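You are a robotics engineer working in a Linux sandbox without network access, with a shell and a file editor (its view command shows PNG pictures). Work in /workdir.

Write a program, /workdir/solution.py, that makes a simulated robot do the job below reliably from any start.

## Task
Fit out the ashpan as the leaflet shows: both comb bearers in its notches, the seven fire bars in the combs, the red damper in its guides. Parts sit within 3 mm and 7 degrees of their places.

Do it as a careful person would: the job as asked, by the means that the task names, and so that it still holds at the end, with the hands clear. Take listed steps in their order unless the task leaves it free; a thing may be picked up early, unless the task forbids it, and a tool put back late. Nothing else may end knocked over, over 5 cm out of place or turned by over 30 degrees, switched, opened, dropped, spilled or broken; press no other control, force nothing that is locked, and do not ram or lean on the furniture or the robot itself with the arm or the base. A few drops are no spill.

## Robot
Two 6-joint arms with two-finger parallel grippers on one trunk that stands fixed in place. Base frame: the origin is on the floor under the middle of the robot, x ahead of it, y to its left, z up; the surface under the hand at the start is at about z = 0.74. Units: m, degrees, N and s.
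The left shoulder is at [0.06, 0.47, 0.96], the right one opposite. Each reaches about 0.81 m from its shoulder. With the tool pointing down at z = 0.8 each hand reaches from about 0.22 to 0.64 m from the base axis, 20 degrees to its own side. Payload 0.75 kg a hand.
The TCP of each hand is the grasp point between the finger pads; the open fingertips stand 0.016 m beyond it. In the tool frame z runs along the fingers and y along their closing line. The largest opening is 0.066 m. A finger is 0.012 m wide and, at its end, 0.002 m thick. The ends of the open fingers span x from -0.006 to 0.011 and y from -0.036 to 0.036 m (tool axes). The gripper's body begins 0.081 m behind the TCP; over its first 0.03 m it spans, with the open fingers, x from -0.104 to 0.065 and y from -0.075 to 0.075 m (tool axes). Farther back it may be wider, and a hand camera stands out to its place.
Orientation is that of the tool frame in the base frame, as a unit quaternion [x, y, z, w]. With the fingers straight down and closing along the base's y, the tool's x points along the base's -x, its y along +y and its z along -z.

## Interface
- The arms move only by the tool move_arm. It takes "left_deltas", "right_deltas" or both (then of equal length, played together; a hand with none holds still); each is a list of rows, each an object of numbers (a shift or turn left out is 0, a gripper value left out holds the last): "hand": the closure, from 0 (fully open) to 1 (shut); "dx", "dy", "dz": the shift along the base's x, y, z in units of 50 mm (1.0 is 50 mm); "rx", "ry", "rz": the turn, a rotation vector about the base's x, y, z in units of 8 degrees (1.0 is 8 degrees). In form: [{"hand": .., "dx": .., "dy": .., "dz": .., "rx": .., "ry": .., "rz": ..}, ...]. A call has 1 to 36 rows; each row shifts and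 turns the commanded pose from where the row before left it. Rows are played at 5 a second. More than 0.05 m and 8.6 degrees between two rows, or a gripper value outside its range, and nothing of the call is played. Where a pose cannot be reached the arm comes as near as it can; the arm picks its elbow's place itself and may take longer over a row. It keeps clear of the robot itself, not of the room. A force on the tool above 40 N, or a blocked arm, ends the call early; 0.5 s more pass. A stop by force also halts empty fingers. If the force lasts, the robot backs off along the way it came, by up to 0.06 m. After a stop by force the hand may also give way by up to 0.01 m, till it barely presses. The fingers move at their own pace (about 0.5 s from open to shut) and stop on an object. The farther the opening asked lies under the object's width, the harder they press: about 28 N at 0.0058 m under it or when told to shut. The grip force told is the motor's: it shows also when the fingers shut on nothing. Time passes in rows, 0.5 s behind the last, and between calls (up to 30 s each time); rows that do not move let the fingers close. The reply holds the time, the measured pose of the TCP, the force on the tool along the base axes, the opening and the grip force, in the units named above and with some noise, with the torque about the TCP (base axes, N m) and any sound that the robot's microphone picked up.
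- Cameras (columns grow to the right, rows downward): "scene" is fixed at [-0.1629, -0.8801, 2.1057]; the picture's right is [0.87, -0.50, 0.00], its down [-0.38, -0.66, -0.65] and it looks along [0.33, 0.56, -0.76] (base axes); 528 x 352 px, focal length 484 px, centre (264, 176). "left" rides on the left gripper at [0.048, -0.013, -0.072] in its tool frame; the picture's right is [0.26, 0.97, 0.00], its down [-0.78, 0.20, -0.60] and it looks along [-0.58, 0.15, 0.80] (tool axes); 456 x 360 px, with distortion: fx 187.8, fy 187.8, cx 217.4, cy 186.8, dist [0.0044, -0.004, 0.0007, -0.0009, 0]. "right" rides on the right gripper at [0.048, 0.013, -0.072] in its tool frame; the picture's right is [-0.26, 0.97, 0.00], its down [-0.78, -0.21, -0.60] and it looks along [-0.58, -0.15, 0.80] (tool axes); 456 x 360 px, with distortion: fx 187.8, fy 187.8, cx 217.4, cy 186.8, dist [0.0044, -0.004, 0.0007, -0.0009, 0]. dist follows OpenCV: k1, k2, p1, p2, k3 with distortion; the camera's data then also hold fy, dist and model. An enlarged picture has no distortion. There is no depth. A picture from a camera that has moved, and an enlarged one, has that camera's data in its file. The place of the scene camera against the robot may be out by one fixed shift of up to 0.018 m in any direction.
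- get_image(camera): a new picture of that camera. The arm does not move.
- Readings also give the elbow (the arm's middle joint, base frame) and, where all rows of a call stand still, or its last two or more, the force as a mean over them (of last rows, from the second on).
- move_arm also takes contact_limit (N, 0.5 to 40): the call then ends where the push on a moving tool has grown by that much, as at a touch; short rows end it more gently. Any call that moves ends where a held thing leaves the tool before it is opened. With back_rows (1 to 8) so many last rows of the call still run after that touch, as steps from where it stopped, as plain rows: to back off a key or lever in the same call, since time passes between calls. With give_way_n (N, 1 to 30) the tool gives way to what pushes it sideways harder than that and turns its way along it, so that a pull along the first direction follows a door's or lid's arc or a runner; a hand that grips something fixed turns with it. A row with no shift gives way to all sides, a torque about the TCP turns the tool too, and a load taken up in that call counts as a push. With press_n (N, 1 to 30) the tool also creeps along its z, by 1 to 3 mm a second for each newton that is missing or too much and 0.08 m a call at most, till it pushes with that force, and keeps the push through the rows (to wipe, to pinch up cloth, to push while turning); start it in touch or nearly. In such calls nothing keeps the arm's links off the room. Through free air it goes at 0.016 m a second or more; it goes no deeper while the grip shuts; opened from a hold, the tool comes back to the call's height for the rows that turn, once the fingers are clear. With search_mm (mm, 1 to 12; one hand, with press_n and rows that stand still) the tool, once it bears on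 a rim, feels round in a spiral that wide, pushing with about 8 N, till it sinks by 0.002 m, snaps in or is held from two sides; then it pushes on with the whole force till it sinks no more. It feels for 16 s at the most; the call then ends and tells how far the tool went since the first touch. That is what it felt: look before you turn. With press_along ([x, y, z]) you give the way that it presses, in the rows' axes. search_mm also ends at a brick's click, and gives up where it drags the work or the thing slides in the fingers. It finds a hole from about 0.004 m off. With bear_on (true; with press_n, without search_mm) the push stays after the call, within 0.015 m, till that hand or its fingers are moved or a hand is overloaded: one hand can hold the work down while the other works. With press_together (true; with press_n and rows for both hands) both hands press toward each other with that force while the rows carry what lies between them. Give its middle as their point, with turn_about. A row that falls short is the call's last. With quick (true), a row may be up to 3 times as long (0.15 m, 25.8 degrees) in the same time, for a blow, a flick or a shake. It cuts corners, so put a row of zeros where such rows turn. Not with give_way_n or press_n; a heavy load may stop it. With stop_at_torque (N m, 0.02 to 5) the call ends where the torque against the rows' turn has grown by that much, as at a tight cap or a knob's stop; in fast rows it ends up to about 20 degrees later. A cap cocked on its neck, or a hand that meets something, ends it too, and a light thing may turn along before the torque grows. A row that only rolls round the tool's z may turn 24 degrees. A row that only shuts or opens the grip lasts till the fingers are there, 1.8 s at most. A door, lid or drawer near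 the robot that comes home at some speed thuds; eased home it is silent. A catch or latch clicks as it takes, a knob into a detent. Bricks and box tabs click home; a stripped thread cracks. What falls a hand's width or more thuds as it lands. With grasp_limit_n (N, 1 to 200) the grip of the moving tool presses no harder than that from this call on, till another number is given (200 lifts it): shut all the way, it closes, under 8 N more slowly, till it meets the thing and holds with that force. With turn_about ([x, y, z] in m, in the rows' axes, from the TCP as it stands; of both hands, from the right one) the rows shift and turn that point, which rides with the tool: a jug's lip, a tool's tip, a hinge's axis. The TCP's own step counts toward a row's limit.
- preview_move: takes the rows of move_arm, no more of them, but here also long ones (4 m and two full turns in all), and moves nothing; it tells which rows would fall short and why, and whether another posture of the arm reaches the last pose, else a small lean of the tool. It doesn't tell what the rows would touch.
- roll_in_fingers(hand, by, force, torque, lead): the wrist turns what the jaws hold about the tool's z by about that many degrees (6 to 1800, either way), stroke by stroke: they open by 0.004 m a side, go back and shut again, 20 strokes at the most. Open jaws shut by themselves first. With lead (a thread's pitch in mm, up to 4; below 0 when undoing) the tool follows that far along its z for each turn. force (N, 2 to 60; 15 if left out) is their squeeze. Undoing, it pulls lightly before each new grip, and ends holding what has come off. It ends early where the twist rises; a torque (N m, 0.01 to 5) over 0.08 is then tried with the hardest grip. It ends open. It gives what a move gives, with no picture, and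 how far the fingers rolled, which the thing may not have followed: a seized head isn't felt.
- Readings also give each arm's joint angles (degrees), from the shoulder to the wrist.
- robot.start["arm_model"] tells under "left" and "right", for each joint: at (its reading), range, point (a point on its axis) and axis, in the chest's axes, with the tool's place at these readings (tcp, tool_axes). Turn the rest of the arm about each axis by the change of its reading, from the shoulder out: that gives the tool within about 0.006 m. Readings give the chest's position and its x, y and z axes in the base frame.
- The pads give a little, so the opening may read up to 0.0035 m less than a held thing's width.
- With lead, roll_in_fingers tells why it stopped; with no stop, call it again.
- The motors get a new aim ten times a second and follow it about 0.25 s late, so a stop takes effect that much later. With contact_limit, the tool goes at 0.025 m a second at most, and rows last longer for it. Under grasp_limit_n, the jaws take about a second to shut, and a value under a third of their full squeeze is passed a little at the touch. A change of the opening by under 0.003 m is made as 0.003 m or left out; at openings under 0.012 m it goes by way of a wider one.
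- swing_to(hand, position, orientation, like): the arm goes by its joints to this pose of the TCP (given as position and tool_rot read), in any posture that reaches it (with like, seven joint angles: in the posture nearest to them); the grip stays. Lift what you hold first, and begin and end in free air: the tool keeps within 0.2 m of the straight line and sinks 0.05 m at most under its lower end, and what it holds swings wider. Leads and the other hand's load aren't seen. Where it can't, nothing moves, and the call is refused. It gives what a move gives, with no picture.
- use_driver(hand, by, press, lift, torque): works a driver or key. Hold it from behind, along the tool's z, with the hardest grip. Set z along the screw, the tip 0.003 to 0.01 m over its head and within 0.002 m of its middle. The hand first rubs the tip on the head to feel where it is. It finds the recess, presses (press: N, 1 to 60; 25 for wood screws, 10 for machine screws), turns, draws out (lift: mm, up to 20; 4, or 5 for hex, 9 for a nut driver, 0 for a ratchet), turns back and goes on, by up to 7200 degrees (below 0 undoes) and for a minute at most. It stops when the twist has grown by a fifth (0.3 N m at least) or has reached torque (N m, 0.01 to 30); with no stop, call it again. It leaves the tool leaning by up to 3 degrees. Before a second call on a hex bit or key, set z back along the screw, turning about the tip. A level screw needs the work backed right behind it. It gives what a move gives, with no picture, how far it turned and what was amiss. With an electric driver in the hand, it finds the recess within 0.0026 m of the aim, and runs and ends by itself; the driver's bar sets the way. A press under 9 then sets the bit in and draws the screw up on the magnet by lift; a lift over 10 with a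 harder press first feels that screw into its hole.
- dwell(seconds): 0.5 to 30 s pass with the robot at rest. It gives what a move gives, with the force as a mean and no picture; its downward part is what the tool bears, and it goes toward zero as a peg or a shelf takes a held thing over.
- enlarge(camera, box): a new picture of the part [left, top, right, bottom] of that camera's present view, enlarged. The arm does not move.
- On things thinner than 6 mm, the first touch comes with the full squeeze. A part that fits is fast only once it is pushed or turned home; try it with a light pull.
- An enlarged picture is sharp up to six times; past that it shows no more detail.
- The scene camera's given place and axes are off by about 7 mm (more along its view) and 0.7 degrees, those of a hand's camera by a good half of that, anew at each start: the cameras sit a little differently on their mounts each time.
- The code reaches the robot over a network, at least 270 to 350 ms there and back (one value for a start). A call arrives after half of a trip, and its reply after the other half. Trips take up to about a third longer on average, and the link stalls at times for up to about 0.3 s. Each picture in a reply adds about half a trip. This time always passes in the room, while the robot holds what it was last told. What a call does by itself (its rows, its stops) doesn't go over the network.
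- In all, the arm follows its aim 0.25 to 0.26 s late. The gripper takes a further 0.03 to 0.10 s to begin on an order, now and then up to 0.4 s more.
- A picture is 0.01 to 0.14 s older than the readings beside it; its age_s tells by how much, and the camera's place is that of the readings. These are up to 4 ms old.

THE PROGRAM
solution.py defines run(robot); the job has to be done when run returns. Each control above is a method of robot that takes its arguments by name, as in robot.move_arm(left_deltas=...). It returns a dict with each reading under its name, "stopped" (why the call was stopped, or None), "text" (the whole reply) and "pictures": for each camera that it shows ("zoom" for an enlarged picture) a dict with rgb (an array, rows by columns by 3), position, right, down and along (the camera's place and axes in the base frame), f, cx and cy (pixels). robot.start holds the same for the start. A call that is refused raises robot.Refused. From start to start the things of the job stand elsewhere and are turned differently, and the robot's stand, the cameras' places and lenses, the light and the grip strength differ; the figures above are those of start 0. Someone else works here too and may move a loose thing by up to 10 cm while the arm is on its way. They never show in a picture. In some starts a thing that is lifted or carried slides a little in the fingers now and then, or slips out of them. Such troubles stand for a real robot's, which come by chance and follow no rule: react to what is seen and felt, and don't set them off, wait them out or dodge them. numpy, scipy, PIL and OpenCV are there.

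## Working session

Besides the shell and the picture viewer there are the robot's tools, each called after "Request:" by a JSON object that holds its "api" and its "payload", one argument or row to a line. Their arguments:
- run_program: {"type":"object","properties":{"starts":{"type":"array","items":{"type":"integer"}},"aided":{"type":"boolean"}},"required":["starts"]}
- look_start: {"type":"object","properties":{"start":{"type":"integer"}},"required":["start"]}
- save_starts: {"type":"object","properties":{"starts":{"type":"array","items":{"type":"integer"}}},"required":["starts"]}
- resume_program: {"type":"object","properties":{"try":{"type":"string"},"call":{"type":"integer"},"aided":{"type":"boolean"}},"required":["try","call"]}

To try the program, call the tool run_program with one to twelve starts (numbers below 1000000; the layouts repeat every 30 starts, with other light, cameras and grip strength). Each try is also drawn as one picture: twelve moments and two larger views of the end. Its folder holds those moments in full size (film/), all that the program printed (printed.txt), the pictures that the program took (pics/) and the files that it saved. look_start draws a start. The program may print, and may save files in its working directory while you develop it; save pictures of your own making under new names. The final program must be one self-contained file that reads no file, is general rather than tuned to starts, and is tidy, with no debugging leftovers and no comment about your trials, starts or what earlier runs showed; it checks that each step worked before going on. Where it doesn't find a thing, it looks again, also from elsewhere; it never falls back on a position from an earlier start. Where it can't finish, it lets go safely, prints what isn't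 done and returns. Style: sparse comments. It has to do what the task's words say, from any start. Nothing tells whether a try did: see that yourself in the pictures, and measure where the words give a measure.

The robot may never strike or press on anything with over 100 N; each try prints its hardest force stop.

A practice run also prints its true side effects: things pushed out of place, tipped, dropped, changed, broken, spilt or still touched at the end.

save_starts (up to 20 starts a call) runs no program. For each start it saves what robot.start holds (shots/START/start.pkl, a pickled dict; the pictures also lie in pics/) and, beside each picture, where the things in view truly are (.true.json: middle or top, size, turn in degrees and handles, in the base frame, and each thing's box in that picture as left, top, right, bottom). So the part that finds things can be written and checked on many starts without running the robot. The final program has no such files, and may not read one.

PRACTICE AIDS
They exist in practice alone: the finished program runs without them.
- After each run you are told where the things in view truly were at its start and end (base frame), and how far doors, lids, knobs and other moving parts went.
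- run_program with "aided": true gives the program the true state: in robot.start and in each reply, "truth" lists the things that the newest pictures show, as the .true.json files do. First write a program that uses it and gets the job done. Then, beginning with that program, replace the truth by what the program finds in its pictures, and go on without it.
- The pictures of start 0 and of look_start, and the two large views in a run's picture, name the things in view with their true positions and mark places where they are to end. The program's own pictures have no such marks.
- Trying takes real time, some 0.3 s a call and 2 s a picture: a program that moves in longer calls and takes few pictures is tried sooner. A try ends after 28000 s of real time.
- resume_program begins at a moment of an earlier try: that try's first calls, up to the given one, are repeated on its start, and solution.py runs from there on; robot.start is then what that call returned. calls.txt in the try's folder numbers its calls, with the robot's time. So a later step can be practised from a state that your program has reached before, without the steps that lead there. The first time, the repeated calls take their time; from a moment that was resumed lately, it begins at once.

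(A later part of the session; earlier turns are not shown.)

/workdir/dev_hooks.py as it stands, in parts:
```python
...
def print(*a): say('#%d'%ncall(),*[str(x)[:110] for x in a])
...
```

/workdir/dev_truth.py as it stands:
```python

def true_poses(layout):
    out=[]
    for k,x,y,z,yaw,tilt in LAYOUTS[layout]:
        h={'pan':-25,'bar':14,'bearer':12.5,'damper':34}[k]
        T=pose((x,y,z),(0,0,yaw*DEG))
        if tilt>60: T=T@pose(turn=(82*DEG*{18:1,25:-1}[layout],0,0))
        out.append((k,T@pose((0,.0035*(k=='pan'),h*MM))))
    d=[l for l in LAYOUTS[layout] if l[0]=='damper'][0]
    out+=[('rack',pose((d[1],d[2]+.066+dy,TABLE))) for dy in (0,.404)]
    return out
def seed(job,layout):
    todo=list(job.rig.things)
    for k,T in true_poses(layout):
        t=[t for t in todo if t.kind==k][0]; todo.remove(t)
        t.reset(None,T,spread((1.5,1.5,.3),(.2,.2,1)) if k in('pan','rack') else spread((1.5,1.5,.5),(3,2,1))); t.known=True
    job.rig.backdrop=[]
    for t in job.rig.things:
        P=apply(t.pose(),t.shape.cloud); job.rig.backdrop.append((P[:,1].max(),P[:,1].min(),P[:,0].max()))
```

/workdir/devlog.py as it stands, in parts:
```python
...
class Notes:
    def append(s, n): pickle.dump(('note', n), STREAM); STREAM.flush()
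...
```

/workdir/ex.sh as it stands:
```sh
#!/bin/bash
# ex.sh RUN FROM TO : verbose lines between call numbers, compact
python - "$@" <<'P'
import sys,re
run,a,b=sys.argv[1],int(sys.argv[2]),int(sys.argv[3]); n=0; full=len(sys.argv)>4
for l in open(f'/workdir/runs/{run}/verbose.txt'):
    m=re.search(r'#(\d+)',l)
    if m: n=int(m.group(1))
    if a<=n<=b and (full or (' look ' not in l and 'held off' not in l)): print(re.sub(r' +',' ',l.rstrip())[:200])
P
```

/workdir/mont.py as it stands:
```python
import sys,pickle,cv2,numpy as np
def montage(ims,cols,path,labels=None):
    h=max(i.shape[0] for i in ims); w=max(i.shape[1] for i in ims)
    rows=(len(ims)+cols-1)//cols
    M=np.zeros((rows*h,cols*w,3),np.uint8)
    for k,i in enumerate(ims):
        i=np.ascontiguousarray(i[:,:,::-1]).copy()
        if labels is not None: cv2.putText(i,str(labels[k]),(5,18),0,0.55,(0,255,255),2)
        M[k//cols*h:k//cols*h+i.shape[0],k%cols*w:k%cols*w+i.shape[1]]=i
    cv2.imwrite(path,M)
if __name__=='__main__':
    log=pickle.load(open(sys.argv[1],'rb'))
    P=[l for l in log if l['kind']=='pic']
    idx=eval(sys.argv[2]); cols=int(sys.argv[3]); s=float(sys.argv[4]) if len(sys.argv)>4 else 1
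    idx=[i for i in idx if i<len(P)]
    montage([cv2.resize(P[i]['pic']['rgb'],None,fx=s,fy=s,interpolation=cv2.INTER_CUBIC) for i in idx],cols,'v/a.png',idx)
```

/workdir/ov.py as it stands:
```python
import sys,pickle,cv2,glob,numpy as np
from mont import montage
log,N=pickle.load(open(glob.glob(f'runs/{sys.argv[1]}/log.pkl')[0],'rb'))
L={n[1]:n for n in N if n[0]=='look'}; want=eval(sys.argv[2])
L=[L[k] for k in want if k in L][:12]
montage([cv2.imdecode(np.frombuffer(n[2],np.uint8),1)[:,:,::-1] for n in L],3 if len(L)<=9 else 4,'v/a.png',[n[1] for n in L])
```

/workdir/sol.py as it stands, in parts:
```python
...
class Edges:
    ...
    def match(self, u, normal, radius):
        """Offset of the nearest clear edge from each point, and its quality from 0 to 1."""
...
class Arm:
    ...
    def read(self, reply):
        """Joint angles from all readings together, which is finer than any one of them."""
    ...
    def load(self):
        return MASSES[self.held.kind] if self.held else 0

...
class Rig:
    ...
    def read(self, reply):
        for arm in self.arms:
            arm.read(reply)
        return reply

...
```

```bash
cd /workdir && python - <<'P'
import glob,re
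for f in sorted(glob.glob('runs/02[0-2]*/verbose.txt')):
    L=open(f).read().split('\n')
    for i,l in enumerate(L):
        m=re.match(r'TAKE #(\d+) (\w+) (\w+) r(-?\d+)\S* o(-?\d+) l(-?\d+)',l)
        if m and (m.group(4)!='0' or (m.group(2).startswith('bar') and abs(int(m.group(5)))>10)):
            sw=[];gap=''
            for k in L[i+1:]:
                if k.startswith('TAKE'): break
                if k.startswith('!!') and 'Looking' in k: sw.append(k[3:60]); break
                if 'gap' in k and ' 0.0 -> ' in k and not gap: gap=k.split('->')[1].split(' t ')[0]
                if k.strip().startswith('held'): sw.append('%.0f'%float(re.findall(r'-?\d+\.\d*',k)[4]))
            print(f.split('/')[1],l[5:48],'|',gap,'|',' '.join(sw))
P
```

```text
020_start0 #339 bar5 left r82 o-14 l-0 gap 32 [395. 13 |  27.3 28.3 | -0 -1
020_start0 #349 bar5 right r0 o-24 l28 gap 24 [346.    |  11.4 27.6 | -2 -1 -2 -2 -1 -1 -1 -1 -2 -2 -2 -2 -4 -4 -5 -5 -4 -4 #393 Looking again: fire bar 4 does not go down into its 
020_start0 #417 bar5 left r0 o24 l-40 gap 24 [401.  -2 |  11.1 27.8 | -6 0 #427 Looking again: a bar is not where it was expected
020_start10 #447 bar9 right r0 o24 l-0 gap 17 [246.  47 |  11.3 33.1 | -2 0 0 -0 -0 -0 0 0 -0
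020_start12 #534 bar5 right r0 o12 l-0 gap 17 [373. -45 |  11.2 31.7 | 0 -0 -0 -0 -0 -0 -0 -0 -0 #566 Looking again: fire bar 6 does not sit right
020_start12 #1081 bar9 left r0 o-24 l-0 gap 17 [360.  3 |  11.2 32.1 | -0 0 0 0 -0 0 0 0 0 0 0 0 0 #1116 Looking again: fire bar 2 does not go down into its
020_start12 #1170 bar5 right r0 o-12 l-0 gap 17 [372. - |  11.3 32.2 | -1 -1 -1 -1 -1 -1 -1 -1 -1 -1 -1 -2 -1 -1 -1 -1 -1 #1217 Looking again: fire bar 2 does not go down into its
020_start12 #1330 bar9 left r82 o0 l28 gap 39 [439. 328 |  27.9 31.5 | #1337 Looking again: a move was stopped: stopped in row 6
020_start12 #1349 bar9 left r82 o-0 l28 gap 39 [441. 32 |  27.9 31.8 | 1 1
020_start12 #1359 bar9 right r0 o24 l-28 gap 24 [403.   |  11.1 32.3 | 0 3 3 3 #1379 Looking again: a bar is not where it was expected
020_start13 #229 bar7 right r0 o-12 l15 gap 24 [ 397. - |  11.3 20.7 | -7 -8 -8 -8 -8 -9 -9 -9 -9 #262 Looking again: fire bar 2 does not sit right
020_start13 #382 bar10 left r0 o-12 l15 gap 24 [397. 22 |  11.3 20.6 | -6 -6 -6 -6 -6 -6 -6 -6 -6 -7 -7 #412 Looking again: fire bar 4 does not go down into its 
020_start13 #523 bea3 right r-90 o10 l-28 gap 37 [ 544. |  24.7 20.6 | -0 -0
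020_start4 #403 bar11 left r0 o-12 l28 gap 24 [380. 31 |  11.0 33.0 | -12 -22 -22 -23 -23 -24 -24 -26 -26 -28 -28 #434 Looking again: fire bar 5 does not go down into its 
022_start121 #215 bea3 right r90 o-10 l15 gap 37 [ 351.  |  24.7 24.8 | 0 -0
022_start121 #489 dam12 right r90 o32 l15 gap 56 [ 334.  |  43.6 24.8 | -0 0
022_start125 #149 bea4 right r-90 o-32 l15 gap 37 [ 391. |  24.6 33.5 | 0 1
022_start127 #362 bea4 right r-90 o-10 l15 gap 37 [ 345. |  24.6 31.2 | -0 0
022_start127 #493 bar11 left r82 o0 l15 gap 39 [364. 391 |  28.0 30.8 | 1 -0
022_start127 #503 bar11 right r0 o-28 l28 gap 24 [339.   |  11.2 31.2 | -1 -3 -3 -3
022_start127 #581 bar7 left r82 o0 l15 gap 39 [409. 160. |  27.4 31.3 | 1 1
022_start127 #591 bar7 right r0 o-28 l28 gap 24 [346.    |  11.2 31.2 | 0 0 0 0
022_start132 #144 bea3 right r90 o-10 l28 gap 32 [ 407.  |  24.6 25.2 | #152 Looking again: a move was stopped: stopped in row 5 
022_start132 #207 bea3 right r-90 o-32 l0 gap 37 [ 467.  |  24.6 24.8 | -8 -8
022_start132 #529 bar9 left r-82 o0 l15 gap 39 [420. 402 |  27.5 25.1 | 2 1
022_start132 #542 bar9 right r0 o-28 l28 gap 24 [344.    |  11.3 25.1 | 0 -14 -15 -15 -13 -16 #572 Looking again: something is in the way of the bar
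022_start132 #590 bar9 left r0 o-28 l28 gap 24 [393.  -8 |  | #593 Looking again: a bar is not where it was expected
022_start132 #610 bar9 left r0 o-28 l28 gap 24 [395. -10 |  11.3 25.2 | 1 0 0 0 0 -3 -7 -9
022_start18 #292 bar5 left r82 o-14 l0 gap 32 [377. 290 |  27.6 32.9 | -2 -5
022_start18 #304 bar5 right r0 o-28 l28 gap 24 [343.    |  11.3 32.9 | -4 -5
022_start25 #352 bar5 right r-82 o24 l-28 gap 34 [ 343. |  26.7 22.0 | 37 37
022_start25 #478 bar5 right r82 o14 l0 gap 39 [272. -42 |  27.5 22.1 | #487 Looking again: a move was stopped: stopped in row 7 
022_start8 #385 bar5 right r82 o0 l15 gap 39 [301.   5 |  27.6 32.9 | -1 -1
022_start8 #397 bar5 left r0 o-28 l28 gap 24 [345.  -7 |  11.2 33.2 | -0 -0 0 -0
022_start8 #423 bar6 left r82 o0 l15 gap 39 [338.  37. |  27.6 32.4 | 2 #434 Looking again: a move was stopped: stopped in row 7 
022_start8 #456 bar6 right r180 o0 l28 gap 21 [382.    |  | #461 Looking again: the fingers do not get down beside a 
```

```bash
cd /workdir && ./ex.sh 022_start8 355 470 | cut -c1-220 | grep -v "held\|to seat"; python ov.py 022_start8 "[426,437,438,440,441,443,444,459]"
```

```text
 #357 gap l 24.0 -> 24.1 0.1 t 677.8
 #358 reach l z 55.7 miss [-1.31 0.96 -1.57] F [-0.2 0.4 2. ] gap 24.1
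 #359 reach l z 55.7 miss [-0.2 0.14 -0.41] F [-0.2 1.4 0.1] gap 24.1
 #360 reach l z 35.7 miss [-1.47 -0.21 0.22] F [ 1.2 -1.2 0.9] gap 24.1
 #361 reach l z 35.7 miss [-0.87 0.11 -0.11] F [-1.8 1.6 1.5] gap 24.1
 #362 gap l 0.0 -> 11.2 33.1 t 685.9
BACK_OFF #363 left
BACK_OFF #363 right
 #364 gap l 66.0 -> 65.9 0.1 t 689.1
 #376 gap r 66.0 -> 65.5 0.1 t 712.4
 review pan0:0.81 rac1:0.62 rac2:0.54 bea3:0.52 bea4:0.62 bar6:0.82 bar7:0.84 bar8:0.75 bar9:0.87 bar10:0.81 bar11:0.79 dam12:0.55
 adopt 1500 bar5 [301. 5. 744.] [-82. 0. -92.]
 review bar5:0.75
 searched; missing [] cpu 108 mem 433
 stock bar5 [301. 5. 744.] [-81. 0. -92.] bar6 [339. 37. 744.] [-81. -0. -84.]
TAKE #385 bar5 right r82 o0 l15 gap 39 [301. 5. 744.] [-81. 0. -92.]
 #386 gap r 39.0 -> 38.6 0.0 t 734.9
 #389 reach r z 37.4 miss [0.96 2.81 0.7 ] F [-2.6 -4. 2. ] gap 38.6
 #390 reach r z 17.4 miss [0.82 3.81 1.04] F [-0.6 -0.5 1.2] gap 38.6
 #391 reach r z 17.4 miss [ 0.95 3.16 -0.01] F [ 0.8 0.8 -1.1] gap 38.6
 #392 reach r z 17.4 miss [1.4 3.27 0.73] F [ 1.5 2.9 -2. ] gap 38.6
 #393 gap r 0.0 -> 27.6 32.9 t 745.6
 #394 reach r z 78.1 miss [-1.02 0.76 -4.12] F [ 0.1 -1.2 -5. ] gap 27.6
PASS_ON #395 right
TAKE #397 bar5 left r0 o-28 l28 gap 24 [345. -7. 920.] [-40. -0. 30.]
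 #398 gap l 30.0 -> 30.0 0.0 t 755.4
 #401 gap l 24.0 -> 23.9 0.1 t 762.2
 #402 reach l z 208.9 miss [ 0.66 0.42 -0.15] F [-0.6 3.8 0.3] gap 23.9
 #403 reach l z 193.6 miss [-0.29 0.31 0.2 ] F [-1.5 3.7 0.4] gap 23.9
 #404 gap l 0.0 -> 11.2 33.2 t 767.3
 #405 gap r 33.6 -> 33.6 0.1 t 768.6
 #406 reach r z 237.4 miss [-0.14 1.16 3.32] F [ 0. 1. -2.1] gap 33.4
PUT #407 fire bar 6 left
 watch (array([-0.2 , 0.76, -0.62]), np.float64(0.25))
 #413 reach l z 79.7 miss [ 0. 1.05 -0.41] F [-0.7 -0.1 -0.3] gap 11.2
 #416 reach l z 69.2 miss [-0.42 -0.22 0.46] F [-2.4 3.8 0.5] gap 11.2
 #419 gap l 17.2 -> 17.3 0.1 t 790.7
 #420 reach l z 131.3 miss [ 0.37 -0.88 -0.85] F [-0.1 1. -2. ] gap 17.3
 #421 gap l 40.0 -> 40.3 0.0 t 793.9
 SEATED fire bar 6 [ 0.29 -0.83 0.21 2.2 -0.06 0.01] doubt [0.24 0.16 0.2 0.69 0.18 0.14]
TAKE #423 bar6 left r82 o0 l15 gap 39 [338. 37. 744.] [-82. 0. -84.]
 #425 gap l 39.0 -> 40.3 0.0 t 800.6
 #429 reach l z 35.5 miss [1.01 0.05 0.24] F [ 0.7 -0.4 1.8] gap 40.3
 #430 reach l z 15.5 miss [ 0.49 -0.49 1.64] F [-4.3 5.8 5.2] gap 40.5
 #431 gap l 0.0 -> 27.6 32.4 t 816.9
 #432 reach l z 77.1 miss [-1.16 0.29 -3.94] F [-0.2 0.3 -4.1] gap 27.6
PASS_ON #433 left
BACK_OFF #434 left
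BACK_OFF #434 right
 #435 gap l 66.0 -> 65.7 0.1 t 824.3
 #447 gap r 66.0 -> 65.5 0.0 t 846.5
 review pan0:0.73 rac1:0.60 rac2:0.56 bea3:0.46 bea4:0.55 bar5:0.80 bar7:0.82 bar8:0.83 bar9:0.83 bar10:0.86 bar11:0.90 dam12:0.56
 adopt 1500 bar6 [383. 7. 755.] [179. 0. 71.]
 review bar6:0.83
 searched; missing [] cpu 120 mem 433
 stock bar6 [382. 6. 755.] [179. -0. 71.]
TAKE #456 bar6 right r180 o0 l28 gap 21 [382. 6. 755.] [179. -0. 71.]
 #457 gap r 30.0 -> 29.5 0.1 t 869.2
 #460 gap r 21.0 -> 20.5 0.1 t 873.7
 #461 reach r z 47.7 miss [ 3.53 6.37 13.18] F [-12.7 -15.7 17.5] gap 19.8
!! #461 Looking again: the fingers do not get down beside a bar
BACK_OFF #461 left
BACK_OFF #461 right
 #462 gap r 24.8 -> 24.1 0.0 t 876.8
 #463 reach r z 116.9 miss [ 2.48 3.66 -0.75] F [ 2.6 3.3 -1.7] gap 24.9
!! #464 Not done: fire bar 7, damper
FINAL comb bearer 1 [ 0.71 0.14 0.6 0.61 -0. -0.13]
FINAL comb bearer 2 [0.69 0.35 0.75 0.56 0.11 0.15]
FINAL fire bar 1 [-0.38 1.18 0.22 -0.83 -0.09 0.03]
FINAL fire bar 2 [-0.58 1.15 0.25 -1.17 -0.11 0.08]
FINAL fire bar 3 [-0.93 1.04 0.21 -1.12 -0.11 0.07]
FINAL fire bar 4 [-0.95 0.96 0.17 -0.9 -0.07 -0.08]
FINAL fire bar 5 [ 0.03 -0.76 0.11 1.05 0.15 0.1 ]
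FINAL fire bar 6 [ 0.42 -1.13 0.18 1.32 0.08 0.15]
FINAL fire bar 7 [ 0.42 -22.13 0.18 1.32 0.08 0.15]
FINAL damper [267.31 -40.3 4.32 -0.24 0.09 -64.47]
cpu 121 mem 433
```

View /workdir/v/a.png

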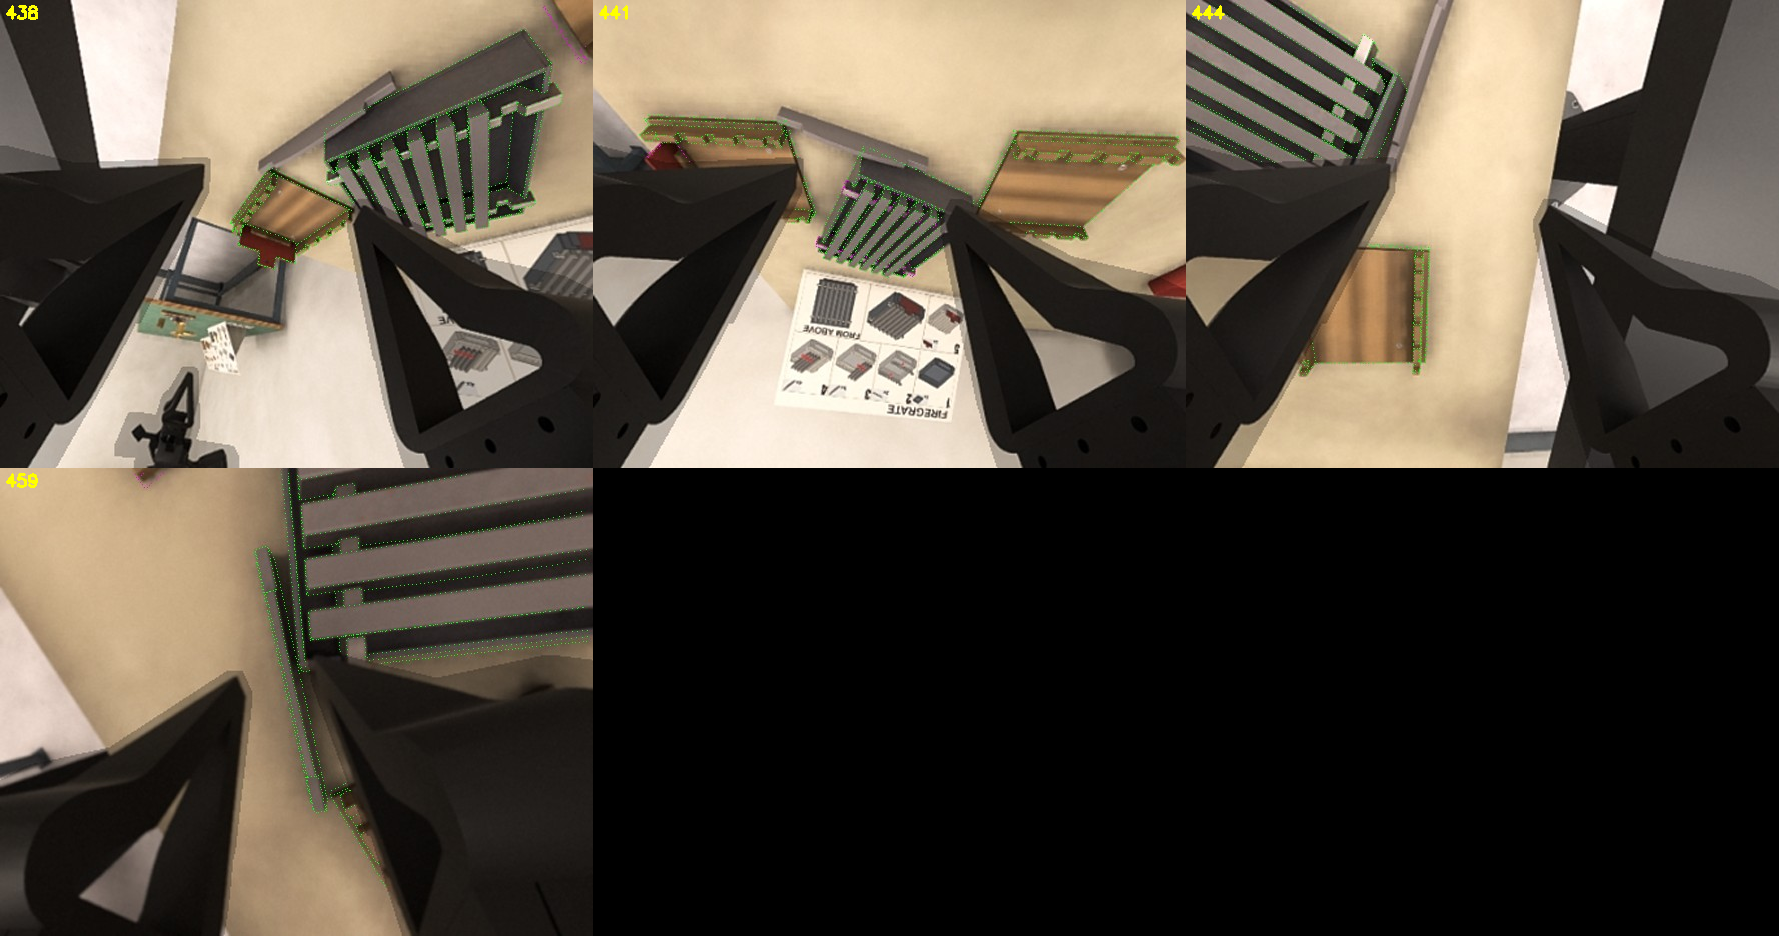

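```bash
cd /workdir && ./ex.sh 022_start127 86 345 | cut -c1-220 | grep -v "held\|to seat\|reach\| gap "; python - <<'P'
import pickle
log,N=pickle.load(open('/workdir/runs/022_start127/log.pkl','rb'))
print([n[1] for n in N if n[0]=='look' and 86<n[1]<112])
P
python ov.py 022_start127 "range(88,112)"
```

```text
!! DROP #87 bea4 [ -7. 2. -14.] [-7. 8. 2.]
!! #89 Looking again: a part has slipped from the fingers
BACK_OFF #89 right
BACK_OFF #92 left
 review pan0:0.81 rac1:nan rac2:0.50 bar5:0.93 bar6:0.87 bar7:nan bar8:nan bar9:nan bar10:nan bar11:nan dam12:0.79
 adopt 1500 bea3 [ 406. -208. 775.] [ -1. -0. 179.]
 review bea3:0.65
 review
 searched; missing ['bearer'] cpu 68 mem 478
 review pan0:0.80 rac1:0.62 rac2:0.53 bea3:0.65 bar5:0.87 bar6:0.85 bar7:0.86 bar8:0.84 bar9:0.85 bar10:0.79 bar11:0.85 dam12:0.73
 review
 review
 review
 review
 searched; missing ['bearer'] cpu 119 mem 478
 stock rac2 [ 406. -208. 754.] [ 0. 0. 179.] bea3 [ 406. -208. 775.] [ -1. -0. 179.] bar6 [ 406. -175. 764.] [ -0. 0. 180.] dam12 [ 405. -274. 782.] [ -0. 0. 180.]
PUT #168 comb bearer 1 right
 watch (array([ 0.05, -0.79, -0.61]), np.float64(0.32))
 SEATED comb bearer 1 [-0.84 -0.61 0.58 -0.06 -0.01 -0.01] doubt [0.14 0.15 0.16 0.44 0.13 0.11]
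!! #189 Looking again: no bearer is in sight
BACK_OFF #189 left
BACK_OFF #189 right
 review pan0:0.81 rac1:0.58 rac2:0.49 bea3:0.70 bar5:0.89 bar6:0.85 bar7:0.91 bar8:0.91 bar9:0.91 bar10:0.89 bar11:nan dam12:nan
 review
 review
 searched; missing ['bearer'] cpu 133 mem 478
 review pan0:0.80 rac1:0.63 rac2:0.55 bea3:0.68 bar5:0.87 bar6:0.85 bar7:0.84 bar8:0.86 bar9:0.86 bar10:0.78 bar11:0.84 dam12:0.70
 review
 adopt 800 bea4 [ 391. -241. 773.] [ 90. 0. 175.]
 review bea4:0.41
 review
 review
 searched; missing ['bearer'] cpu 184 mem 505
 stock pan0 [393. -12. 765.] [ -0. -0. -171.]
!! #265 Looking again: no bearer is in sight
BACK_OFF #265 left
BACK_OFF #265 right
 review pan0:0.82 rac1:0.59 rac2:0.49 bea3:0.71 bar5:0.88 bar6:0.88 bar7:0.93 bar8:0.90 bar9:0.91 bar10:0.87 bar11:nan dam12:nan
 review
 review
 searched; missing ['bearer'] cpu 195 mem 505
 review pan0:0.81 rac1:0.59 rac2:0.54 bea3:0.70 bar5:0.85 bar6:0.85 bar7:0.88 bar8:0.85 bar9:0.88 bar10:0.83 bar11:0.82 dam12:0.69
 review
 adopt 800 bea4 [ 391. -239. 771.] [ 67. -3. 176.]
 review bea4:0.65
 searched; missing [] cpu 233 mem 513
 stock pan0 [393. -12. 765.] [ -0. -0. -171.]
!! DRAG #339 bea4 right [ 391. -238. 770.] [ 57. -2. 176.] at [ 20. 4. -10.] by [-40. 5. 0.]
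[87, 96, 97, 99, 100, 102, 103, 97, 100, 103, 105, 106, 108, 109, 111, 97, 100, 103, 106, 109]
```

View /workdir/v/a.png

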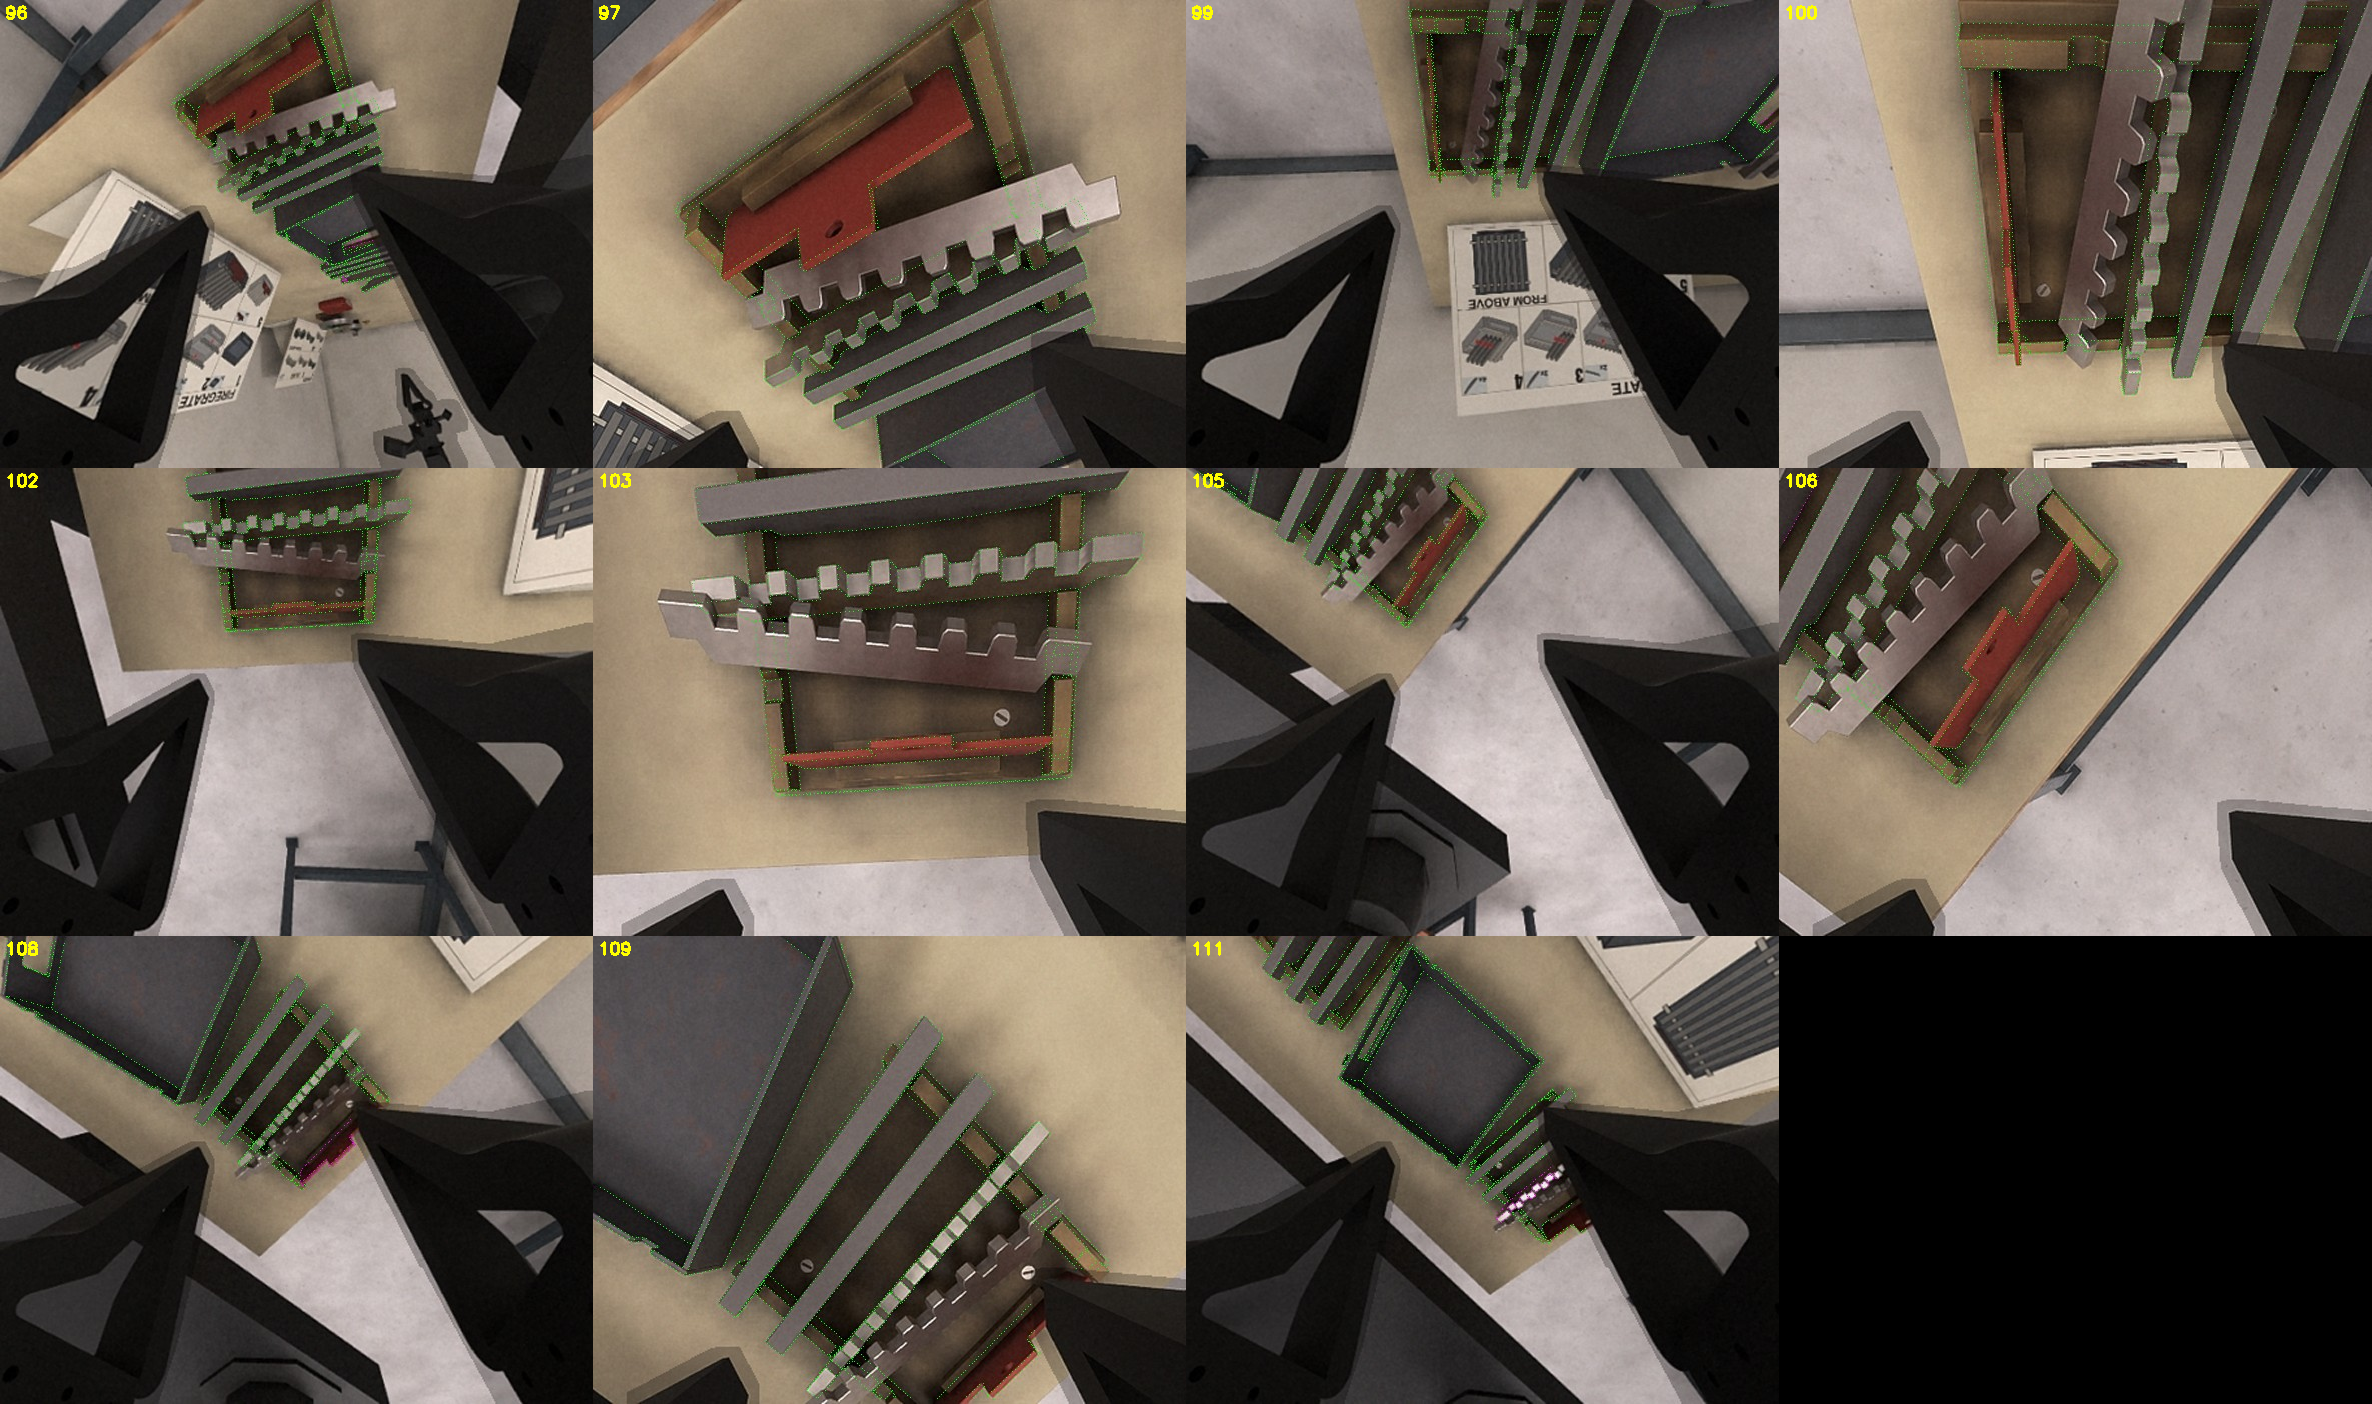

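```bash
cd /workdir && cat t_find.py | head -50; grep -n "Looking again\|DRAG\|stock" runs/022_start1{21,25,27,32}/verbose.txt | cut -c1-230
```

```text
"""replay the first survey of runs with the present library"""
import sol as S, sys, pickle, time, resource
from sol import *
from layouts import LAYOUTS
exec(open('dev_truth.py').read())
np.set_printoptions(precision=1,suppress=True,linewidth=200)
def pictures_of(run,job,upto=None):
    """pictures in the order taken, whatever moves lay between"""
    log=pickle.load(open(f'runs/{run}/log.pkl','rb'))[0]
    return log
for run in sys.argv[1:]:
    log=pickle.load(open(f'runs/{run}/log.pkl','rb'))[0][:100]
    class R:
        start=log[0][2]; i=0
        def get_image(s,**k):
            r=log[s.i][2]; return {'pictures':{c:{**p,'rgb':cv2.imdecode(np.frombuffer(p['rgb'],np.uint8),1)} for c,p in r['pictures'].items()}}
        enlarge=get_image
    robot=R(); job=Job(robot); rig,scout=job.rig,job.scout
    def shots():
        for robot.i,(name,k,r) in enumerate(log):
            if name in('move_arm','swing_to') and isinstance(r,dict):
                if any('hand' in row and row['hand']>0 for rows in k.values() if isinstance(rows,list) for row in rows if isinstance(row,dict)): return
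                q=[a.joints.q for a in rig.arms]; rig.read(r)
                for a,q0 in zip(rig.arms,q): a.joints.loosen(np.full(6,0.04*DEG*np.sqrt(np.abs(a.joints.q-q0).max())))
            if name in('get_image','enlarge'): yield scout.look(rig.arms[k['camera']=='right'],None if name=='get_image' else np.array([.4,0,.75]))
    t0=time.process_time(); pics=list(shots()); sides=[p.arm.side for p in pics]
    n=len(pics)-2*(len(pics)-36)//2; first,close=pics[:36],pics[36:]
    scout.circle=lambda *a: close
    scout.search(scout.calibrate(first))
    truth=true_poses(int(run.split('start')[1])%30); gauge=scout.pan.pose()@invert(truth[[k for k,_ in truth].index('pan')][1])
    errs=[min(np.linalg.norm(apply(gauge@T,t.shape.middle)-t.middle()) for k,T in truth if k==t.kind)/MM for t in rig.known()]
    print(run,len(pics),'missing',[t.kind for t in scout.missing()],np.array(errs),'cpu %.0f'%(time.process_time()-t0),'mem',resource.getrusage(0).ru_maxrss//1000,flush=True)
runs/022_start121/verbose.txt:65:  stock 
runs/022_start121/verbose.txt:78:!! #88 Looking again: a part has slipped from the fingers
runs/022_start121/verbose.txt:101:  stock rac2 [ 342. -185.  754.] [-0. -0. -1.] bea3 [ 342. -218.  775.] [ 0. -0. -1.] bea4 [ 339. -180.  778.] [   0.    3. -177.] bar5 [ 343. -119.  763.] [-1. -1. -1.] bar6 [ 343. -152.  764.] [
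runs/022_start121/verbose.txt:114:!! #118 Looking again: a part has slipped from the fingers
runs/022_start121/verbose.txt:174:  stock rac2 [ 343. -185.  754.] [-0. -0. -1.] bea3 [ 351. -196.  773.] [-90.   0. 176.] bea4 [ 342. -218.  775.] [ 0.  0. -1.] bar5 [ 344. -120.  764.] [-6.  0. -1.] bar6 [ 343. -152.  764.] [ -0
runs/022_start121/verbose.txt:377:!! #348 Looking again: a part has slipped from the fingers
runs/022_start121/verbose.txt:392:  stock rac1 [348. 220. 754.] [  0.   0. 179.] bar9 [348. 253. 764.] [ 0.  0. -1.]
runs/022_start121/verbose.txt:541:!! #476 Looking again: a part has slipped from the fingers
runs/022_start121/verbose.txt:556:  stock rac2 [ 342. -184.  754.] [-0. -0. -1.] dam12 [ 334. -213.  761.] [-101.    9.   12.]
runs/022_start121/verbose.txt:611:!! #531 Looking again: damper does not sit right
runs/022_start121/verbose.txt:630:  stock pan0 [360.   0. 765.] [  0.   0. -84.]
runs/022_start125/verbose.txt:65:  stock 
runs/022_start125/verbose.txt:112:!! #115 Looking again: a part has slipped from the fingers
runs/022_start125/verbose.txt:126:  stock rac2 [ 345. -209.  754.] [ -0.  -0. 180.] bea4 [ 345. -237.  773.] [ 64.   0. 180.] bar5 [ 346. -143.  764.] [ -1.  -0. 180.] bar9 [ 345. -176.  764.] [ -0.   0. 180.] dam12 [ 345. -275.  
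runs/022_start125/verbose.txt:127:!! DRAG #127 bea4 right [ 345. -237.  773.] [ 64.   0. 180.] at [-20.   4. -11.] by [48.  2.  0.]
runs/022_start125/verbose.txt:149:  stock rac2 [ 345. -209.  754.] [ -0.  -0. 180.] bea4 [ 391. -234.  769.] [  89.   11. -179.] bar9 [ 346. -176.  764.] [ -0.  -0. 180.] dam12 [ 345. -276.  782.] [   1.   -0. -180.]
runs/022_start125/verbose.txt:208:!! #198 Looking again: a part has slipped from the fingers
runs/022_start125/verbose.txt:223:  stock bar10 [346. 228. 764.] [ 0. -0.  0.] bar11 [345. 304. 757.] [  18.   -5. -130.]
runs/022_start125/verbose.txt:236:!! #222 Looking again: a part has slipped from the fingers
runs/022_start125/verbose.txt:251:  stock rac1 [346. 196. 754.] [  -0.    0. -180.] bar6 [346. 130. 764.] [  -0.    0. -180.] bar7 [346. 163. 763.] [ 0. -0.  0.] bar8 [346. 196. 764.] [  -0.    0. -180.] bar10 [346. 229. 764.] [ 0
runs/022_start125/verbose.txt:265:!! #246 Looking again: a part has slipped from the fingers
runs/022_start125/verbose.txt:284:  stock rac2 [ 346. -210.  754.] [ -0.  -0. 180.] bar5 [ 346. -176.  765.] [  0.   0. 180.] bar9 [ 344. -141.  766.] [35. -0. -0.]
runs/022_start125/verbose.txt:548:!! #469 Looking again: a part has slipped from the fingers
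runs/022_start125/verbose.txt:563:  stock rac2 [ 345. -209.  754.] [ -0.  -0. 180.] dam12 [ 344. -268.  796.] [ -0.   0. 179.]
runs/022_start127/verbose.txt:64:  stock 
runs/022_start127/verbose.txt:78:!! #89 Looking again: a part has slipped from the fingers
runs/022_start127/verbose.txt:137:  stock rac2 [ 406. -208.  754.] [  0.   0. 179.] bea3 [ 406. -208.  775.] [ -1.  -0. 179.] bar6 [ 406. -175.  764.] [ -0.   0. 180.] dam12 [ 405. -274.  782.] [ -0.   0. 180.]
runs/022_start127/verbose.txt:180:!! #189 Looking again: no bearer is in sight
runs/022_start127/verbose.txt:243:  stock pan0 [393. -12. 765.] [  -0.   -0. -171.]
runs/022_start127/verbose.txt:244:!! #265 Looking again: no bearer is in sight
runs/022_start127/verbose.txt:304:  stock pan0 [393. -12. 765.] [  -0.   -0. -171.]
runs/022_start127/verbose.txt:305:!! DRAG #339 bea4 right [ 391. -238.  770.] [ 57.  -2. 176.] at [ 20.   4. -10.] by [-40.   5.   0.]
runs/022_start127/verbose.txt:329:  stock rac2 [ 406. -209.  754.] [  0.   0. 179.] bea4 [ 345. -237.  772.] [  91.  -13. -179.] bar6 [ 406. -176.  764.] [ -0.   0. 179.] dam12 [ 405. -275.  782.] [ -0.   0. 179.]
runs/022_start127/verbose.txt:401:!! #425 Looking again: a part has slipped from the fingers
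runs/022_start127/verbose.txt:416:  stock bar10 [397. 301. 753.] [ -1.  -2. 178.] bar11 [384. 368. 754.] [   1.    2. -151.]
runs/022_start127/verbose.txt:472:!! #481 Looking again: a part has slipped from the fingers
runs/022_start127/verbose.txt:486:  stock bar11 [364. 391. 744.] [-83.  -0.  33.]
runs/022_start127/verbose.txt:578:!! #568 Looking again: a part has slipped from the fingers
runs/022_start127/verbose.txt:594:  stock rac1 [409. 196. 754.] [-0. -0. -1.] bar7 [409. 160. 770.] [ -48.   -2. -175.] bar8 [409. 130. 764.] [ 1. -0. -0.]
runs/022_start127/verbose.txt:649:!! #628 Looking again: a move was stopped: stopped in row 5 (left hand): the held thing left the tool; the commanded pose is now the 
runs/022_start127/verbose.txt:668:  stock rac1 [410. 196. 754.] [-0. -0. -1.] bar8 [408. 129. 764.] [ 0. -0. -0.]
runs/022_start127/verbose.txt:793:!! #745 Looking again: a part has slipped from the fingers
runs/022_start127/verbose.txt:850:  stock rac2 [ 406. -208.  754.] [  0.   0. 179.]
runs/022_start127/verbose.txt:851:!! #813 Looking again: no damper is in sight
runs/022_start127/verbose.txt:906:  stock rac2 [ 406. -208.  754.] [  0.   0. 179.]
runs/022_start127/verbose.txt:907:!! #878 Looking again: no damper is in sight
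runs/022_start127/verbose.txt:962:  stock rac2 [ 406. -208.  754.] [  0.   0. 179.]
runs/022_start127/verbose.txt:963:!! #943 Looking again: no damper is in sight
runs/022_start127/verbose.txt:1018:  stock rac2 [ 406. -208.  754.] [  0.   0. 179.]
runs/022_start127/verbose.txt:1019:!! #1008 Looking again: no damper is in sight
runs/022_start132/verbose.txt:64:  stock 
runs/022_start132/verbose.txt:77:!! #88 Looking again: a part has slipped from the fingers
runs/022_start132/verbose.txt:94:  stock rac2 [ 406. -210.  754.] [-0. -0.  0.] bea3 [ 407. -205.  772.] [-62.  -0.   0.] bea4 [ 406. -244.  775.] [ 1. -0.  0.] bar5 [ 405. -145.  764.] [ 0. -0.  0.] bar7 [ 406. -178.  764.] [0. 0
runs/022_start132/verbose.txt:102:!! #108 Looking again: a move was stopped: stopped in row 5 (right hand): the held thing left the tool; the commanded pose is now the
runs/022_start132/verbose.txt:118:  stock rac2 [ 406. -209.  754.] [-0. -0.  0.] bea3 [ 407. -205.  772.] [-68.  -0.   0.] bea4 [ 405. -244.  774.] [ 1. -0.  1.] bar5 [ 406. -145.  763.] [1. 0. 0.] bar7 [ 406. -178.  764.] [ 0. -0
runs/022_start132/verbose.txt:157:!! #152 Looking again: a move was stopped: stopped in row 5 (right hand): the held thing left the tool; the commanded pose is now the
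runs/022_start132/verbose.txt:173:  stock rac2 [ 406. -210.  754.] [-0. -0.  0.] bea3 [ 408. -200.  773.] [-90.   0.   3.] bar5 [ 405. -144.  764.] [ 1. -0.  0.] bar7 [ 406. -177.  764.] [-0.  0.  1.] dam12 [ 406. -276.  782.] [ 0
runs/022_start132/verbose.txt:174:!! DRAG #164 bea3 right [ 408. -200.  773.] [-90.   0.   3.] at [ -0.  -4. -12.] by [ -7. -14.   0.]
runs/022_start132/verbose.txt:201:  stock rac2 [ 406. -210.  754.] [-0. -0.  0.] bea3 [ 409. -205.  772.] [  58.   -0. -180.] bar5 [ 405. -144.  764.] [ 0. -0.  0.] bar7 [ 406. -178.  764.] [ 0. -0.  1.] dam12 [ 406. -277.  782.] 
runs/022_start132/verbose.txt:202:!! DRAG #186 bea3 right [ 409. -205.  772.] [  58.   -0. -180.] at [-20.   4. -10.] by [64.  4.  0.]
runs/022_start132/verbose.txt:227:  stock rac2 [ 406. -211.  754.] [-0. -0.  0.] bea3 [ 467. -202.  773.] [ 63.  -5. 170.] bar5 [ 405. -145.  764.] [ 1. -0.  0.] bar7 [ 406. -178.  764.] [0. 0. 1.]
runs/022_start132/verbose.txt:330:!! #290 Looking again: a part has slipped from the fingers
runs/022_start132/verbose.txt:346:  stock rac1 [403. 194. 754.] [   0.   -0. -180.] bar8 [402. 161. 764.] [0. 0. 0.] bar9 [402. 227. 765.] [  -1.   -0. -180.] bar10 [401. 193. 766.] [-38.   0.   0.]
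runs/022_start132/verbose.txt:397:!! #343 Looking again: a part has slipped from the fingers
runs/022_start132/verbose.txt:412:  stock bar11 [445. 336. 744.] [-82.   0. -61.]
runs/022_start132/verbose.txt:457:!! #392 Looking again: a part has slipped from the fingers
runs/022_start132/verbose.txt:474:  stock rac1 [402. 194. 754.] [   0.   -0. -180.] bar8 [402. 160. 764.] [ 0. -0.  1.] bar10 [401. 192. 767.] [-39.   0.   0.] bar11 [404. 225. 767.] [-37.   0.   0.]
runs/022_start132/verbose.txt:482:!! #413 Looking again: a move was stopped: stopped in row 5 (left hand): the held thing left the tool; the commanded pose is now the 
runs/022_start132/verbose.txt:497:  stock rac1 [402. 194. 754.] [   0.   -0. -180.] bar8 [402. 160. 764.] [ 0. -0.  1.] bar10 [401. 192. 767.] [-38.   0.   0.] bar11 [403. 225. 766.] [  41.    0. -180.]
runs/022_start132/verbose.txt:604:!! DRAG #506 bar9 left [445. 337. 744.] [-77.  -0. -61.] at [-20.  -4. -13.] by [-54.  98.   0.]
runs/022_start132/verbose.txt:628:  stock bar9 [420. 402. 743.] [ 81.  -0. 118.]
runs/022_start132/verbose.txt:685:!! #572 Looking again: something is in the way of the bar
runs/022_start132/verbose.txt:700:  stock pan0 [367. -10. 765.] [ -0.   0. -80.] bar9 [365. -57. 905.] [  6. -32. -78.]
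runs/022_start132/verbose.txt:707:!! #593 Looking again: a bar is not where it was expected
runs/022_start132/verbose.txt:721:  stock pan0 [367. -10. 765.] [ -0.   0. -80.] bar9 [364. -59. 906.] [ -2. -34. -79.]
runs/022_start132/verbose.txt:783:!! #655 Looking again: the fingers do not get down beside a damper
runs/022_start132/verbose.txt:796:  stock rac2 [ 406. -212.  754.] [-0. -0.  0.] dam12 [ 406. -277.  782.] [ 1. -1.  0.]
runs/022_start132/verbose.txt:802:!! #672 Looking again: the fingers do not get down beside a damper
runs/022_start132/verbose.txt:816:  stock rac2 [ 406. -212.  754.] [-0. -0.  1.] dam12 [ 407. -277.  782.] [ 1. -1.  0.]
runs/022_start132/verbose.txt:825:!! #693 Looking again: the fingers do not get down beside a damper
```

```bash
cd /workdir && cat > cases.py <<'P'
import re,sys
def cases(run):
    L=open(f'/workdir/runs/{run}/verbose.txt').read().split('\n'); out=[]; cur=None
    for l in L:
        if l.startswith('BACK_OFF') and cur is None: cur=[]
        m=re.match(r'\s+#(\d+) look',l)
        if m and cur is not None and 'end' not in cur: cur.append(int(m.group(1)))
        if cur is not None and 'searched' in l and 'end' not in cur: cur.append('end')
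        if cur is not None and l.startswith('  stock'):
            out.append((cur[0],cur[-2],l)); cur=None
    return out
if __name__=='__main__': print(*[c[0] for c in cases(sys.argv[1]) if c[0]<int(sys.argv[2])])
P
for r in 121 125; do (python state.py 022_start$r $(python cases.py 022_start$r 520) > /tmp/r$r.txt 2>&1) & done; wait; tail -qn 1 /tmp/r121.txt /tmp/r125.txt
```

```text
saved 482
saved 475
```

```bash
cd /workdir && for r in 127 132; do (python state.py 022_start$r $(python cases.py 022_start$r 640) > /tmp/r$r.txt 2>&1) & done; wait; tail -qn 1 /tmp/r127.txt /tmp/r132.txt
```

```text
saved 632
saved 597
```

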